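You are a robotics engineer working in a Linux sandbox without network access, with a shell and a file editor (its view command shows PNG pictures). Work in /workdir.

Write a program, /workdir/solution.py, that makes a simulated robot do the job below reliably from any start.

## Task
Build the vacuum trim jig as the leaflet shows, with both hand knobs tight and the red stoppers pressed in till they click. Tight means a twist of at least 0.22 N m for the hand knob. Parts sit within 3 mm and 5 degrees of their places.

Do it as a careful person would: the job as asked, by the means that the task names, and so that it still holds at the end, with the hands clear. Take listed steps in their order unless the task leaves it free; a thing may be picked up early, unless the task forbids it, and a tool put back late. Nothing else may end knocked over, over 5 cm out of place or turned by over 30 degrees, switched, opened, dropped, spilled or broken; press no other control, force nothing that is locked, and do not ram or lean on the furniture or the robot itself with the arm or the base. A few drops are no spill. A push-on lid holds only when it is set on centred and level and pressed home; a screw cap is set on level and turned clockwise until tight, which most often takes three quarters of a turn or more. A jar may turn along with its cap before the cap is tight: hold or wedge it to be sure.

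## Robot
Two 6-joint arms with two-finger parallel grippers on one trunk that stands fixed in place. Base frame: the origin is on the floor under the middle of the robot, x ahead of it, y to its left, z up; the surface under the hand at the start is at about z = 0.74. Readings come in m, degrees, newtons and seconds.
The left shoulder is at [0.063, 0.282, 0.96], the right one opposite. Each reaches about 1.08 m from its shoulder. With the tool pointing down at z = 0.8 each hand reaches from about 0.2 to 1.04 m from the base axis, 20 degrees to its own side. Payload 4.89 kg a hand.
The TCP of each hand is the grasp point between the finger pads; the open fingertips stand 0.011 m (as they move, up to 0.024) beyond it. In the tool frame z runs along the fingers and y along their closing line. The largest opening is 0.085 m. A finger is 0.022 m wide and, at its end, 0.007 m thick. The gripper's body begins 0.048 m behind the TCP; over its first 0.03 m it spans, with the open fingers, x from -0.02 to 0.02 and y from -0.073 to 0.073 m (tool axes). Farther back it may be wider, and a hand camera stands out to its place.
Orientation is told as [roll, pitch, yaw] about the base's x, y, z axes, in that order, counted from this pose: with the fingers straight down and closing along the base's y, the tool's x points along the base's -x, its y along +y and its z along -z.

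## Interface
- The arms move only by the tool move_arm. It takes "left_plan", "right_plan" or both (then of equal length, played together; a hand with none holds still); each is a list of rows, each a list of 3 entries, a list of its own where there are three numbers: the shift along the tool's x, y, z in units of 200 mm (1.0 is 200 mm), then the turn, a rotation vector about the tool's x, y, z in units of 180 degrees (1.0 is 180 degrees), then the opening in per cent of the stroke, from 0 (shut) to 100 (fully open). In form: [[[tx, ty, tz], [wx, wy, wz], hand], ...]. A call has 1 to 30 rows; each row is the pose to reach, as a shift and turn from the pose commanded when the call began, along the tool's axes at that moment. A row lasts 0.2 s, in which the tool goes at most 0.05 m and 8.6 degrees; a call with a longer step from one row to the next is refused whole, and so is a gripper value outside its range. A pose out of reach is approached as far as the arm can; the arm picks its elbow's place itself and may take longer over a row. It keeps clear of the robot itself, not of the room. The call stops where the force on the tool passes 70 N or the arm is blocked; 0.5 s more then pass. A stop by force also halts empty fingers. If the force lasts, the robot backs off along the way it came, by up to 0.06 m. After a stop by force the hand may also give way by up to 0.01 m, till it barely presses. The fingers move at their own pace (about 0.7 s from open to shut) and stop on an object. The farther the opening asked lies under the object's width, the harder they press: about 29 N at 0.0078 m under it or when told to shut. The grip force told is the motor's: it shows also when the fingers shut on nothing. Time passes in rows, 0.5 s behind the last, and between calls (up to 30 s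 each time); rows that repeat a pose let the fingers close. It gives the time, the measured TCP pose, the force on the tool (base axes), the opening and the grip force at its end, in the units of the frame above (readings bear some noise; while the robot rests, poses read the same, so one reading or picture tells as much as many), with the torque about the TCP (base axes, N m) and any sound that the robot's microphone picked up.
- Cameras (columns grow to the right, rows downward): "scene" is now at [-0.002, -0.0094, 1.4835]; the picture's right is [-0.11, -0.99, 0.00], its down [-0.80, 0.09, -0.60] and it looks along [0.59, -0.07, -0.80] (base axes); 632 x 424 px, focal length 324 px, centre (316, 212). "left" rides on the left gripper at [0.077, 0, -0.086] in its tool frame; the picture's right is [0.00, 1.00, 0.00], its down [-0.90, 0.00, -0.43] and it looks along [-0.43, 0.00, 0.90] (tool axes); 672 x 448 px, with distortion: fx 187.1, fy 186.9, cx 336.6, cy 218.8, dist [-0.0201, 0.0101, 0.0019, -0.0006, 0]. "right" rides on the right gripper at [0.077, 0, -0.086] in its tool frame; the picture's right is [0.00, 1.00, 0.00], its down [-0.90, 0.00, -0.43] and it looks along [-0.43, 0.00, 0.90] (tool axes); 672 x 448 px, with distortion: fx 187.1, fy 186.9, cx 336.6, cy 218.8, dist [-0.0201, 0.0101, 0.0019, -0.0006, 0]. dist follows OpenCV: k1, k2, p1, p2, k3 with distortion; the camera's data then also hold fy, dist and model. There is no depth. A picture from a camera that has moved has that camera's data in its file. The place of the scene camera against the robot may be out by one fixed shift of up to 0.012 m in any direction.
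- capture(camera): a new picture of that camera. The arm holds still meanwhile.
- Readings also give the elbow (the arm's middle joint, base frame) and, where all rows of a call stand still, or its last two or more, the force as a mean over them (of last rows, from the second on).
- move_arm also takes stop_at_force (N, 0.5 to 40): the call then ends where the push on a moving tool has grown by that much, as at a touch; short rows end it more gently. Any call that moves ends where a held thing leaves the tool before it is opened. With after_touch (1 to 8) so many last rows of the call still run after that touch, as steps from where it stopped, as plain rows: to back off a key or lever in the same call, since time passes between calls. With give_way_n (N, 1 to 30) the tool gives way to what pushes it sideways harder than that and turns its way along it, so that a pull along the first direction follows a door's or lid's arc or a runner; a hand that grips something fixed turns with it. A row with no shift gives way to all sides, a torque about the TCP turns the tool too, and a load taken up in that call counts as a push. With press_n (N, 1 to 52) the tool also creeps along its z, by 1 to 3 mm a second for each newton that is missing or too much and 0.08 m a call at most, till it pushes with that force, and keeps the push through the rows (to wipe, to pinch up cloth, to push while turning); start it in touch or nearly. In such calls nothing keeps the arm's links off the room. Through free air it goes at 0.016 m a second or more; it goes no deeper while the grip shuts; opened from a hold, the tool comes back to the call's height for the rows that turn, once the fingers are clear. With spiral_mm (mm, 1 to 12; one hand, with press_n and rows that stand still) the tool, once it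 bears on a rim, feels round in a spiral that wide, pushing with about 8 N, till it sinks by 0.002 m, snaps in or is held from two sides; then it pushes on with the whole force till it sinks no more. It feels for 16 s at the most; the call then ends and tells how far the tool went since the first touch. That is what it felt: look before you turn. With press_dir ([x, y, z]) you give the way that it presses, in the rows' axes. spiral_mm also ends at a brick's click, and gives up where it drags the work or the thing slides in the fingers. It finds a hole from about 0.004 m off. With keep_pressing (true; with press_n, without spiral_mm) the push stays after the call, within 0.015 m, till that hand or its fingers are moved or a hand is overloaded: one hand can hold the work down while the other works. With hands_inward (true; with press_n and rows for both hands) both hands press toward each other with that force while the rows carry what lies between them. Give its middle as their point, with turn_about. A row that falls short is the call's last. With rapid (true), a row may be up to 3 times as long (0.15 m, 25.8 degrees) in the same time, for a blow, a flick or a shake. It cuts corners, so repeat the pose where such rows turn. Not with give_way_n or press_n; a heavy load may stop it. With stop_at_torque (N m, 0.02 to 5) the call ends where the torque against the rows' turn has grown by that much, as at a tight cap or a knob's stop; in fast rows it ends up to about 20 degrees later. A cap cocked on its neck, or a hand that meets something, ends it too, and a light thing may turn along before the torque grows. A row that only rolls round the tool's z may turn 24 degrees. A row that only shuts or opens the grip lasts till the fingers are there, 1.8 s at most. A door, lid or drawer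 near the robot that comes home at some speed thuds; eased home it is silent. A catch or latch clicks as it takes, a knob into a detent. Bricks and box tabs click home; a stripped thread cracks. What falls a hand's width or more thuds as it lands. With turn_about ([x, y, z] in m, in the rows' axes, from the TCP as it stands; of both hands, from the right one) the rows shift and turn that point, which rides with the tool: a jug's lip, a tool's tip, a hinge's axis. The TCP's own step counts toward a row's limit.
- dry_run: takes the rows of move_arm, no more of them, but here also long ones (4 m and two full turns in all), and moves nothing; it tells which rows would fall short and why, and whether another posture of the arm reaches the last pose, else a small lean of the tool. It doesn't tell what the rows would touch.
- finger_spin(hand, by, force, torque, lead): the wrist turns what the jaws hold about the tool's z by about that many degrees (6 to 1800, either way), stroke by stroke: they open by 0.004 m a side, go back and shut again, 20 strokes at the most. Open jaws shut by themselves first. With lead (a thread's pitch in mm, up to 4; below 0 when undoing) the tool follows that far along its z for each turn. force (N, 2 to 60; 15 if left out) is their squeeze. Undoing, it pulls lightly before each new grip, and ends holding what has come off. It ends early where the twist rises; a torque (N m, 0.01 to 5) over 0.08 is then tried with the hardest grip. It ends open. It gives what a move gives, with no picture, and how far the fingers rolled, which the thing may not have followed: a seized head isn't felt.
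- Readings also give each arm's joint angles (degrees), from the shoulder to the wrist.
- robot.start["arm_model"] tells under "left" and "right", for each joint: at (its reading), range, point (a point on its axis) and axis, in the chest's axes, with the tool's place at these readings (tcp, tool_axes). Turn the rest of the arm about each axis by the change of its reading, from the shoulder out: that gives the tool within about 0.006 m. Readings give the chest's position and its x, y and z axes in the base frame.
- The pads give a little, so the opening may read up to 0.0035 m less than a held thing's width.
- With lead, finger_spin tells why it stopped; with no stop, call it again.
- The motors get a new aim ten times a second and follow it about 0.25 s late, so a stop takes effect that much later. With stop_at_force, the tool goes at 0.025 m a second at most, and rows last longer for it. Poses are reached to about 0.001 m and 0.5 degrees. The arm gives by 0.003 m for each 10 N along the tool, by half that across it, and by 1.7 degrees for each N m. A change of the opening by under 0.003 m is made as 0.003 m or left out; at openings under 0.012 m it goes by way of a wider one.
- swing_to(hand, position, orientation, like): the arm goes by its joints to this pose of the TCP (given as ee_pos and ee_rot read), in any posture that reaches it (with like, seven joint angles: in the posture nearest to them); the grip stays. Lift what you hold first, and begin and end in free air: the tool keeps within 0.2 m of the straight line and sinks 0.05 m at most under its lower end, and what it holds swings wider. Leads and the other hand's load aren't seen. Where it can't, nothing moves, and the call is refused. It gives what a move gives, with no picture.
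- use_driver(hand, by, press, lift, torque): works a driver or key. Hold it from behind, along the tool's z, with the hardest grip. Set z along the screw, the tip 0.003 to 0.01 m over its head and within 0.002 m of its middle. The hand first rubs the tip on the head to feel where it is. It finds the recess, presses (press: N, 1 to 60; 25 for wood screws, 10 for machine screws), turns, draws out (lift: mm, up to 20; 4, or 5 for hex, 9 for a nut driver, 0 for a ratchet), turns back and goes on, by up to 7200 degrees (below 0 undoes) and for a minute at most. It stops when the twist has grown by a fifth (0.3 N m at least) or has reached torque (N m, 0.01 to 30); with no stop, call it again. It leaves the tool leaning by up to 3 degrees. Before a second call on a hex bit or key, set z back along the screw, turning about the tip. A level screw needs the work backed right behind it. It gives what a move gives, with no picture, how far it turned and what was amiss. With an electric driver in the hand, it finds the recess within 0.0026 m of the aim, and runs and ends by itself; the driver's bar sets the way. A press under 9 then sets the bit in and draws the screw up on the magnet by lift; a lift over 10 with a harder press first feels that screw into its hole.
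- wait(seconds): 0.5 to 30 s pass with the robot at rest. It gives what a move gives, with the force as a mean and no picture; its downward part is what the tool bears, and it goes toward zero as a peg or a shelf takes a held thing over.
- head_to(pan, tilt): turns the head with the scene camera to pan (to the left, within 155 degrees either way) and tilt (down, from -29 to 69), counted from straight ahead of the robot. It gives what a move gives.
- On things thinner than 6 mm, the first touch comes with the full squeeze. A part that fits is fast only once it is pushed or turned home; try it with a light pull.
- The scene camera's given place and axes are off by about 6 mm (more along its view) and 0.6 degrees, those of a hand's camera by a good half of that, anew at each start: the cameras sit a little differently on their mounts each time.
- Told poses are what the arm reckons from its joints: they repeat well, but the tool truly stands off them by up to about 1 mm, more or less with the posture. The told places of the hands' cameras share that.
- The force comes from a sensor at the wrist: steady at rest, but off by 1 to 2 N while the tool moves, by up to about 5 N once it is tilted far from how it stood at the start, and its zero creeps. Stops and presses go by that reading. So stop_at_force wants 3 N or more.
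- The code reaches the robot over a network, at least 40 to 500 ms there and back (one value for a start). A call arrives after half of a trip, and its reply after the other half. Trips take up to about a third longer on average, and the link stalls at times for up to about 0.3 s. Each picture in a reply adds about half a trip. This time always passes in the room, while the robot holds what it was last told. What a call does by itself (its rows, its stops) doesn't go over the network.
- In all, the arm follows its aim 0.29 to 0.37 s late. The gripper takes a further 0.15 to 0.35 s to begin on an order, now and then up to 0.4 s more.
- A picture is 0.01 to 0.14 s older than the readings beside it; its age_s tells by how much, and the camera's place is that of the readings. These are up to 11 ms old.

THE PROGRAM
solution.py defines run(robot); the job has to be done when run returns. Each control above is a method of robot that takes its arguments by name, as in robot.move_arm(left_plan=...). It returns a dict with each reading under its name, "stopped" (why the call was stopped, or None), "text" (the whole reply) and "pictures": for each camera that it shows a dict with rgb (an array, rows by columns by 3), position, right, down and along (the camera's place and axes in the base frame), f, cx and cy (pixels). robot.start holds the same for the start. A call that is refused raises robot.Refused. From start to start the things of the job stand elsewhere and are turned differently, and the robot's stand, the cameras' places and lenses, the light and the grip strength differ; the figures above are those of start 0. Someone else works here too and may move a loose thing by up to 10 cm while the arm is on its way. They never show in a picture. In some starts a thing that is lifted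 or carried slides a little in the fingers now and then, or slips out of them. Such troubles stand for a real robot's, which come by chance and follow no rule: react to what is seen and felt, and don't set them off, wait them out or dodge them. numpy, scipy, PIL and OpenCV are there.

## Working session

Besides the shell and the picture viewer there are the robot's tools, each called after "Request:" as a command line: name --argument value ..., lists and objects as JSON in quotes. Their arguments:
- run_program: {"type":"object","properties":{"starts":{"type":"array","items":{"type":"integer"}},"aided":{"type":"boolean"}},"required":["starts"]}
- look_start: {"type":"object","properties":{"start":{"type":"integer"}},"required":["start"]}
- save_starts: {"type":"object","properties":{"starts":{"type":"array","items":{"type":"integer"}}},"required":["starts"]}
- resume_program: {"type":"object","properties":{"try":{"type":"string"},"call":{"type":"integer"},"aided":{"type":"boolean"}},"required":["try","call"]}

Start 0 reads:
clock: 0.0
left_ee_pos: [0.7184, 0.2992, 0.9864]
left_ee_rot: [0.0, -0.1, 0.0]
left_ft_force: [0.0, 0.0, 0.0]
left_torque: [0.0, 0.0, 0.0]
left_width: 0.0853
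left_grip_force: 0.0
left_joint angles: [-1.2, 25.2, 0.0, 82.1, 107.4, 90.0, -1.2]
left_elbow: [0.2411, 0.4171, 1.3441]
right_ee_pos: [0.5577, -0.3456, 0.9927]
right_ee_rot: [0.0, 0.0, 0.0]
right_ft_force: [0.0, 0.0, 0.0]
right_torque: [0.0, 0.0, 0.0]
right_width: 0.0853
right_grip_force: 0.0
right_joint angles: [-6.9, 3.1, 0.0, 109.4, 112.5, 90.0, -6.9]
right_elbow: [0.083, -0.4159, 1.3841]
chest position: [-0.0002, -0.0001, 0.96]
chest axes: [[1.0, -0.0002, 0.0], [0.0002, 1.0, 0.0], [0.0, 0.0, 1.0]]
head pan, tilt: [-6.4, 53.3]
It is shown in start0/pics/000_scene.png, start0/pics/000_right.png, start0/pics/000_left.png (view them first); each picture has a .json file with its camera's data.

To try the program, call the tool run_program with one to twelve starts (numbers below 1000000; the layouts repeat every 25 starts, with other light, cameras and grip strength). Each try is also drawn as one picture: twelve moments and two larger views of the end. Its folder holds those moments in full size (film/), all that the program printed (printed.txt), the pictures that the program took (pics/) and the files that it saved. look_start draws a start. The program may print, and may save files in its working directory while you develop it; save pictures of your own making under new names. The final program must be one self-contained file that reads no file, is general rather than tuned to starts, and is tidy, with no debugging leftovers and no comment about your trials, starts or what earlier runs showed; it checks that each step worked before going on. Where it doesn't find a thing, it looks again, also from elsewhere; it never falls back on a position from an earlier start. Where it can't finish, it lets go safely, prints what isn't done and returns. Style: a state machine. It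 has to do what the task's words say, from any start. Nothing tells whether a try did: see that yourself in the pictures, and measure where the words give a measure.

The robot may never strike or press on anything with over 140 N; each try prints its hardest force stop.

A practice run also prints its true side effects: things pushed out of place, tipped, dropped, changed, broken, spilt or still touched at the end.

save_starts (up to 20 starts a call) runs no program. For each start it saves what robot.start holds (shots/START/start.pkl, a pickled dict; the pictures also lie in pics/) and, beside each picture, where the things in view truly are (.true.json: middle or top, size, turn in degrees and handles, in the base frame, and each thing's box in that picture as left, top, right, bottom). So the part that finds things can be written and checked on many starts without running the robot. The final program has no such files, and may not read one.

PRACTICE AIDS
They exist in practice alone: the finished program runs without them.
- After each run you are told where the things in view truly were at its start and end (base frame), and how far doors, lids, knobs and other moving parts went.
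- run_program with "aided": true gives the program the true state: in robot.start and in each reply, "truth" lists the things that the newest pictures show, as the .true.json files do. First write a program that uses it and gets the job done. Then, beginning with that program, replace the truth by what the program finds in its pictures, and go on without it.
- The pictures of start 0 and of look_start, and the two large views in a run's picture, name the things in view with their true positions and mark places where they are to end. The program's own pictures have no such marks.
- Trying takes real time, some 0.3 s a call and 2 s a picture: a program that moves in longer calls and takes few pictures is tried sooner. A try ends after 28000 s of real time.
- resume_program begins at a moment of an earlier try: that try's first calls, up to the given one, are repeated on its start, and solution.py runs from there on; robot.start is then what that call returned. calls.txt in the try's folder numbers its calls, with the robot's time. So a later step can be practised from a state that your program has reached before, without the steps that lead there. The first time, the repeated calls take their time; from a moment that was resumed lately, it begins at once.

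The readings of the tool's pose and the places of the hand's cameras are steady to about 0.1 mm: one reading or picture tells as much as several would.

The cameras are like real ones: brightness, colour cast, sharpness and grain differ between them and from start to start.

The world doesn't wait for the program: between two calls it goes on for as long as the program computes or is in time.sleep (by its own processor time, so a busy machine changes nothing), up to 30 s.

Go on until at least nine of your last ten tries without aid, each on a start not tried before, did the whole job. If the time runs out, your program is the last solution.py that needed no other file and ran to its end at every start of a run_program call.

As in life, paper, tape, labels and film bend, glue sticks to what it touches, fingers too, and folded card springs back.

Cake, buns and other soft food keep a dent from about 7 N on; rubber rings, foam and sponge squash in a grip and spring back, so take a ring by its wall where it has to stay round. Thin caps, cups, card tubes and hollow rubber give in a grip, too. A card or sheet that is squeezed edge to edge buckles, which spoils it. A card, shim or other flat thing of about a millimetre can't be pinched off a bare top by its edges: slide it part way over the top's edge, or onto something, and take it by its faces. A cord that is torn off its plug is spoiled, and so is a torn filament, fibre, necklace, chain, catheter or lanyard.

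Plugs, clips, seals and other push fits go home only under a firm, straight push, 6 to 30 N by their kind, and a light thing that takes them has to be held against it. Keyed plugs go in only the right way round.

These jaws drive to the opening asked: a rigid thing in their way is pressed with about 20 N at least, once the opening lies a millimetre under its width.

```bash
cd /workdir; ls -laR . | head -100; nproc; free -g; python3 -c "import cv2, numpy, scipy; print(cv2.__version__, numpy.__version__, scipy.__version__)"
```

```text
.:
total 16
drwxr-xr-x  4 agent agent 4096 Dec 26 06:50 .
drwxr-xr-x 22 root  root  4096 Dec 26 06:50 ..
drwxr-xr-x  2 agent agent 4096 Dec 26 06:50 pics
drwxr-xr-x  3 agent agent 4096 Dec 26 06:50 start0

./pics:
total 8
drwxr-xr-x 2 agent agent 4096 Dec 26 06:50 .
drwxr-xr-x 4 agent agent 4096 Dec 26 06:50 ..

./start0:
total 12
drwxr-xr-x 3 agent agent 4096 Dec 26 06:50 .
drwxr-xr-x 4 agent agent 4096 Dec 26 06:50 ..
drwxr-xr-x 2 agent agent 4096 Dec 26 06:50 pics

./start0/pics:
total 1228
drwxr-xr-x 2 agent agent   4096 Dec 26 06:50 .
drwxr-xr-x 3 agent agent   4096 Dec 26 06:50 ..
-rw-r--r-- 1 agent agent    274 Jan  1  1970 000_left.json
-rw-r--r-- 1 agent agent 414433 Jan  1  1970 000_left.png
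-rw-r--r-- 1 agent agent    272 Jan  1  1970 000_right.json
-rw-r--r-- 1 agent agent 414070 Jan  1  1970 000_right.png
-rw-r--r-- 1 agent agent    200 Jan  1  1970 000_scene.json
-rw-r--r-- 1 agent agent 400274 Jan  1  1970 000_scene.png
2
               total        used        free      shared  buff/cache   available
Mem:               3           0           3           0           0           3
Swap:              0           0           0
4.12.0 2.3.5 1.16.1
```

View /workdir/start0/pics/000_scene.png

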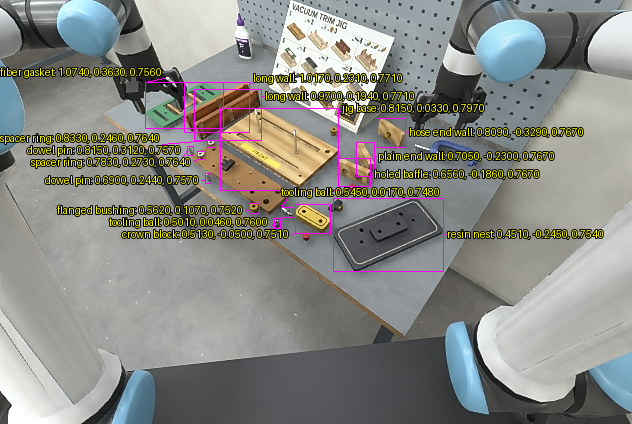

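View /workdir/start0/pics/000_right.png

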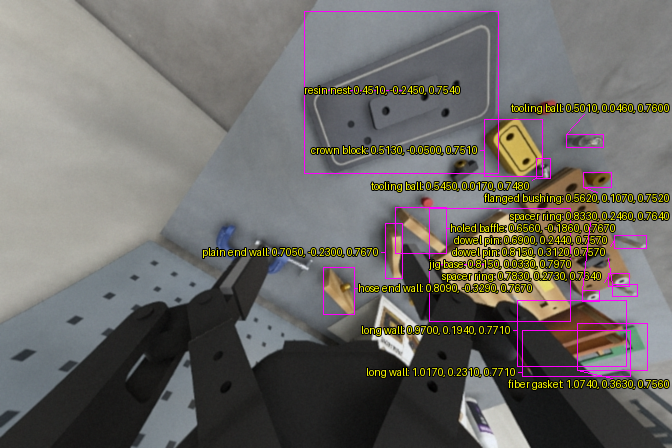

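View /workdir/start0/pics/000_left.png

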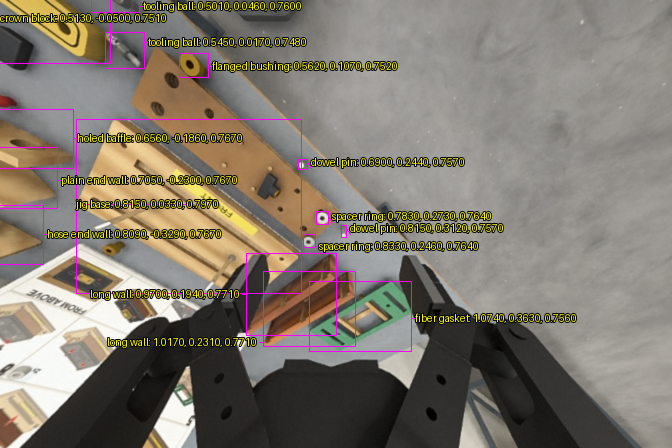

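Request:
save_starts --starts '[0,1,2,3,4,5,6,7,8,9,10,11,12,13,14,15,16,17,18,19]'

```text
shots/0: start.pkl, pics/000_scene.true.json, pics/000_right.true.json, pics/000_left.true.json
shots/1: start.pkl, pics/000_scene.true.json, pics/000_right.true.json, pics/000_left.true.json
shots/2: start.pkl, pics/000_scene.true.json, pics/000_right.true.json, pics/000_left.true.json
shots/3: start.pkl, pics/000_scene.true.json, pics/000_right.true.json, pics/000_left.true.json
shots/4: start.pkl, pics/000_scene.true.json, pics/000_right.true.json, pics/000_left.true.json
shots/5: start.pkl, pics/000_scene.true.json, pics/000_right.true.json, pics/000_left.true.json
shots/6: start.pkl, pics/000_scene.true.json, pics/000_right.true.json, pics/000_left.true.json
shots/7: start.pkl, pics/000_scene.true.json, pics/000_right.true.json, pics/000_left.true.json
shots/8: start.pkl, pics/000_scene.true.json, pics/000_right.true.json, pics/000_left.true.json
shots/9: start.pkl, pics/000_scene.true.json, pics/000_right.true.json, pics/000_left.true.json
shots/10: start.pkl, pics/000_scene.true.json, pics/000_right.true.json, pics/000_left.true.json
shots/11: start.pkl, pics/000_scene.true.json, pics/000_right.true.json, pics/000_left.true.json
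shots/12: start.pkl, pics/000_scene.true.json, pics/000_right.true.json, pics/000_left.true.json
shots/13: start.pkl, pics/000_scene.true.json, pics/000_right.true.json, pics/000_left.true.json
shots/14: start.pkl, pics/000_scene.true.json, pics/000_right.true.json, pics/000_left.true.json
shots/15: start.pkl, pics/000_scene.true.json, pics/000_right.true.json, pics/000_left.true.json
shots/16: start.pkl, pics/000_scene.true.json, pics/000_right.true.json, pics/000_left.true.json
shots/17: start.pkl, pics/000_scene.true.json, pics/000_right.true.json, pics/000_left.true.json
shots/18: start.pkl, pics/000_scene.true.json, pics/000_right.true.json, pics/000_left.true.json
shots/19: start.pkl, pics/000_scene.true.json, pics/000_right.true.json, pics/000_left.true.json
```

Request:
look_start --start 1

```text
clock: 0.0
left_ee_pos: [0.4018, 0.5041, 1.0683]
left_ee_rot: [0.0, 0.0, 0.0]
left_ft_force: [0.0, 0.0, 0.0]
left_torque: [0.0, 0.0, 0.0]
left_width: 0.0853
left_grip_force: 0.0
left_joint angles: [-36.2, -22.7, 0.0, 118.8, 96.1, 90.0, -36.2]
left_elbow: [-0.0679, 0.3169, 1.3519]
right_ee_pos: [0.5597, 0.0266, 1.0065]
right_ee_rot: [0.0, 0.0, 0.0]
right_ft_force: [0.0, 0.0, 0.0]
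right_torque: [0.0, 0.0, 0.0]
right_width: 0.0853
right_grip_force: 0.0
right_joint angles: [30.2, 24.6, 0.0, 79.9, 104.5, 90.0, 30.2]
right_elbow: [0.2091, -0.3251, 1.347]
chest position: [-0.0, -0.0001, 0.9599]
chest axes: [[1.0, 0.0, 0.0], [0.0, 1.0, 0.0], [0.0, 0.0, 1.0]]
head pan, tilt: [29.9, 50.7]
pictures: runs/002_start1/pics/000_scene.png, runs/002_start1/pics/000_right.png, runs/002_start1/pics/000_left.png
```

```bash
cd /workdir; cat start0/pics/*.json; pip list 2>/dev/null; python3 --version
```

```text
{"position": [0.6414, 0.299, 1.0724], "right": [0.0003, 1.0, -0.0008], "down": [0.9024, 0.0001, 0.4309], "along": [0.4309, -0.0008, -0.9024], "f": 187.1, "cx": 336.6, "cy": 218.8, "fy": 186.9, "dist": [-0.0201, 0.0101, 0.0019, -0.0006, 0], "model": "radial", "age_s": 0.016}{"position": [0.4804, -0.3457, 1.0789], "right": [0.0006, 1.0, -0.0009], "down": [0.9029, -0.0001, 0.43], "along": [0.43, -0.0011, -0.9029], "f": 187.1, "cx": 336.6, "cy": 218.8, "fy": 186.9, "dist": [-0.0201, 0.0101, 0.0019, -0.0006, 0], "model": "radial", "age_s": 0.05}{"position": [-0.002, -0.0094, 1.4835], "right": [-0.1111, -0.9938, 0.0], "down": [-0.7966, 0.0891, -0.5979], "along": [0.5942, -0.0664, -0.8016], "f": 324.3, "cx": 316.0, "cy": 212.0, "age_s": 0.044}Python 3.13.15
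```

```bash
cd /workdir; ls -R shots/0 runs; cat shots/0/pics/000_scene.true.json; echo; python3 -c "
import pickle
d=pickle.load(open('shots/0/start.pkl','rb'))
for k,v in d.items():
    if k=='pictures':
        for c,p in v.items(): print(c,{a:(b if a!='rgb' else b.shape) for a,b in p.items()})
    else: print(k,':',v)
"
```

```text
runs:
002_start1

runs/002_start1:
pics

runs/002_start1/pics:
000_left.json
000_left.png
000_right.json
000_right.png
000_scene.json
000_scene.png

shots/0:
pics
start.pkl

shots/0/pics:
000_left.json
000_left.png
000_left.true.json
000_right.json
000_right.png
000_right.true.json
000_scene.json
000_scene.png
000_scene.true.json
{"time_s": 0.0, "things": [{"name": "jig base", "centre": [0.815, 0.033, 0.797], "size": [0.35, 0.19, 0.113], "yaw": -135.0, "tilt": 0, "foot_top_z": [0.74, 0.853], "box": [220, 108, 338, 190]}, {"name": "long wall", "centre": [1.017, 0.231, 0.771], "size": [0.26, 0.016, 0.063], "yaw": 130.0, "tilt": 0, "foot_top_z": [0.74, 0.803], "box": [184, 82, 249, 132]}, {"name": "long wall", "centre": [0.97, 0.194, 0.771], "size": [0.26, 0.016, 0.063], "yaw": 131.0, "tilt": 0, "foot_top_z": [0.74, 0.803], "box": [194, 89, 261, 140]}, {"name": "plain end wall", "centre": [0.705, -0.23, 0.767], "size": [0.015, 0.097, 0.055], "yaw": -81.0, "tilt": 0, "foot_top_z": [0.74, 0.795], "box": [356, 142, 374, 176]}, {"name": "holed baffle", "centre": [0.656, -0.186, 0.767], "size": [0.015, 0.097, 0.055], "yaw": 143.0, "tilt": 0, "foot_top_z": [0.74, 0.795], "box": [338, 158, 370, 186]}, {"name": "hose end wall", "centre": [0.809, -0.329, 0.767], "size": [0.037, 0.097, 0.055], "yaw": 124.0, "tilt": 0, "foot_top_z": [0.74, 0.795], "box": [377, 118, 405, 147]}, {"name": "fiber gasket", "centre": [1.074, 0.363, 0.756], "size": [0.26, 0.12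, 0.004], "yaw": -48.0, "tilt": 0, "foot_top_z": [0.754, 0.758], "box": [145, 82, 223, 128]}, {"name": "resin nest", "centre": [0.451, -0.245, 0.754], "size": [0.27, 0.128, 0.028], "yaw": 109.0, "tilt": 0, "foot_top_z": [0.74, 0.768], "box": [333, 198, 443, 271]}, {"name": "crown block", "centre": [0.513, -0.05, 0.751], "size": [0.096, 0.042, 0.022], "yaw": -132.0, "tilt": 0, "foot_top_z": [0.74, 0.762], "box": [295, 204, 330, 233]}, {"name": "dowel pin", "centre": [0.69, 0.244, 0.757], "size": [0.01, 0.01, 0.034], "yaw": -81.0, "tilt": 0, "foot_top_z": [0.74, 0.774], "box": [205, 173, 211, 183]}, {"name": "spacer ring", "centre": [0.783, 0.273, 0.764], "size": [0.022, 0.022, 0.01], "yaw": -126.0, "tilt": 0, "foot_top_z": [0.759, 0.769], "box": [197, 151, 205, 159]}, {"name": "tooling ball", "centre": [0.545, 0.017, 0.748], "size": [0.016, 0.016, 0.04], "yaw": 130.0, "tilt": 92, "foot_top_z": [0.738, 0.758], "box": [281, 207, 293, 217]}, {"name": "flanged bushing", "centre": [0.562, 0.107, 0.752], "size": [0.024, 0.024, 0.024], "yaw": 157.0, "tilt": 0, "foot_top_z": [0.74, 0.764], "box": [249, 203, 259, 213]}, {"name": "dowel pin", "centre": [0.815, 0.312, 0.757], "size": [0.01, 0.01, 0.034], "yaw": -36.0, "tilt": 0, "foot_top_z": [0.74, 0.774], "box": [187, 146, 193, 155]}, {"name": "spacer ring", "centre": [0.833, 0.246, 0.764], "size": [0.022, 0.022, 0.01], "yaw": -132.0, "tilt": 0, "foot_top_z": [0.759, 0.769], "box": [207, 140, 215, 147]}, {"name": "tooling ball", "centre": [0.501, 0.046, 0.76], "size": [0.016, 0.016, 0.04], "yaw": -36.0, "tilt": 0, "foot_top_z": [0.74, 0.78], "box": [274, 218, 280, 228]}]}
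stopped : None
text : clock: 0.0
left_ee_pos: [0.7184, 0.2992, 0.9864]
left_ee_rot: [0.0, -0.1, 0.0]
left_ft_force: [0.0, 0.0, 0.0]
left_torque: [0.0, 0.0, 0.0]
left_width: 0.0853
left_grip_force: 0.0
left_joint angles: [-1.2, 25.2, 0.0, 82.1, 107.4, 90.0, -1.2]
left_elbow: [0.2411, 0.4171, 1.3441]
right_ee_pos: [0.5577, -0.3456, 0.9927]
right_ee_rot: [0.0, 0.0, 0.0]
right_ft_force: [0.0, 0.0, 0.0]
right_torque: [0.0, 0.0, 0.0]
right_width: 0.0853
right_grip_force: 0.0
right_joint angles: [-6.9, 3.1, 0.0, 109.4, 112.5, 90.0, -6.9]
right_elbow: [0.083, -0.4159, 1.3841]
chest position: [-0.0002, -0.0001, 0.96]
chest axes: [[1.0, -0.0002, 0.0], [0.0002, 1.0, 0.0], [0.0, 0.0, 1.0]]
head pan, tilt: [-6.4, 53.3]
clock : 0.0
left_ee_pos : [0.7184, 0.2992, 0.9864]
left_ee_rot : [0.0, -0.1, 0.0]
left_ft_force : [0.0, 0.0, 0.0]
left_torque : [0.0, 0.0, 0.0]
left_width : 0.0853
left_grip_force : 0.0
left_joint angles : [-1.2, 25.2, 0.0, 82.1, 107.4, 90.0, -1.2]
left_elbow : [0.2411, 0.4171, 1.3441]
right_ee_pos : [0.5577, -0.3456, 0.9927]
right_ee_rot : [0.0, 0.0, 0.0]
right_ft_force : [0.0, 0.0, 0.0]
right_torque : [0.0, 0.0, 0.0]
right_width : 0.0853
right_grip_force : 0.0
right_joint angles : [-6.9, 3.1, 0.0, 109.4, 112.5, 90.0, -6.9]
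right_elbow : [0.083, -0.4159, 1.3841]
chest position : [-0.0002, -0.0001, 0.96]
chest axes : [[1.0, -0.0002, 0.0], [0.0002, 1.0, 0.0], [0.0, 0.0, 1.0]]
head pan, tilt : [-6.4, 53.3]
scene {'position': array([-0.002 , -0.0094,  1.4835]), 'right': array([-0.1111, -0.9938,  0.    ]), 'down': array([-0.7966,  0.0891, -0.5979]), 'along': array([ 0.5942, -0.0664, -0.8016]), 'f': 324.3, 'cx': 316.0, 'cy': 212.0, 'age_s': 0.044, 'rgb': (424, 632, 3)}
right {'position': array([ 0.4804, -0.3457,  1.0789]), 'right': array([ 6.e-04,  1.e+00, -9.e-04]), 'down': array([ 9.029e-01, -1.000e-04,  4.300e-01]), 'along': array([ 0.43  , -0.0011, -0.9029]), 'f': 187.1, 'cx': 336.6, 'cy': 218.8, 'fy': 186.9, 'dist': array([-0.0201,  0.0101,  0.0019, -0.0006,  0.    ]), 'model': 'radial', 'age_s': 0.05, 'rgb': (448, 672, 3)}
left {'position': array([0.6414, 0.299 , 1.0724]), 'right': array([ 3.e-04,  1.e+00, -8.e-04]), 'down': array([9.024e-01, 1.000e-04, 4.309e-01]), 'along': array([ 4.309e-01, -8.000e-04, -9.024e-01]), 'f': 187.1, 'cx': 336.6, 'cy': 218.8, 'fy': 186.9, 'dist': array([-0.0201,  0.0101,  0.0019, -0.0006,  0.    ]), 'model': 'radial', 'age_s': 0.016, 'rgb': (448, 672, 3)}
arm_model : {'left': {'at': [-1.18, 25.22, 0.0, 82.06, 107.38, 89.97, -1.18], 'range': [[-170.0, 170.0], [-95.0, 112.0], [0.0, 0.0], [2.0, 164.0], [-66.0, 273.0], [-170.0, 170.0], [-175.0, 175.0]], 'point': [[0.06, 0.42, 0.0], [0.0628, 0.282, 0.0], [0.0628, 0.282, 0.0], [0.2412, 0.4167, 0.3845], [0.6154, 0.4244, 0.2681], [0.6181, 0.2975, 0.2681], [0.7182, 0.2995, 0.1683]], 'axis': [[0.0, 0.0, -1.0], [-0.0206, 0.9998, 0.0], [0.0, 0.0, 0.0], [-0.0206, 0.9998, 0.0], [0.0206, -0.9998, 0.0], [0.9998, 0.0206, 0.0017], [-0.0017, 0.0006, 1.0]], 'slides': [False, False, False, False, False, False, False], 'tcp': [0.7185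, 0.2994, 0.0262], 'tool_axes': [[-1.0, 0.0001, -0.0017], [0.0001, 1.0, -0.0006], [0.0017, -0.0006, -1.0]]}, 'right': {'at': [-6.9, 3.06, 0.0, 109.43, 112.54, 90.04, -6.89], 'range': [[-170.0, 170.0], [-95.0, 112.0], [0.0, 0.0], [2.0, 164.0], [-66.0, 273.0], [-170.0, 170.0], [-175.0, 175.0]], 'point': [[0.06, -0.42, 0.0], [0.0766, -0.283, 0.0], [0.0766, -0.283, 0.0], [0.0834, -0.4158, 0.4244], [0.4429, -0.4593, 0.2744], [0.4582, -0.3332, 0.2744], [0.5575, -0.3453, 0.1745]], 'axis': [[0.0, 0.0, 1.0], [0.1201, 0.9928, 0.0], [0.0, 0.0, 0.0], [0.1201, 0.9928, 0.0], [-0.1201, -0.9928, 0.0], [-0.9928, 0.1201, -0.0008], [0.0007, -0.0008, -1.0]], 'slides': [False, False, False, False, False, False, False], 'tcp': [0.5576, -0.3454, 0.0324], 'tool_axes': [[-1.0, 0.0002, -0.0007], [0.0002, 1.0, -0.0008], [0.0007, -0.0008, -1.0]]}}
```

Request:
save_starts --starts '[20,21,22,23,24,25,26,27]'

```text
shots/20: start.pkl, pics/000_scene.true.json, pics/000_right.true.json, pics/000_left.true.json
shots/21: start.pkl, pics/000_scene.true.json, pics/000_right.true.json, pics/000_left.true.json
shots/22: start.pkl, pics/000_scene.true.json, pics/000_right.true.json, pics/000_left.true.json
shots/23: start.pkl, pics/000_scene.true.json, pics/000_right.true.json, pics/000_left.true.json
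shots/24: start.pkl, pics/000_scene.true.json, pics/000_right.true.json, pics/000_left.true.json
shots/25: start.pkl, pics/000_scene.true.json, pics/000_right.true.json, pics/000_left.true.json
shots/26: start.pkl, pics/000_scene.true.json, pics/000_right.true.json, pics/000_left.true.json
shots/27: start.pkl, pics/000_scene.true.json, pics/000_right.true.json, pics/000_left.true.json
```

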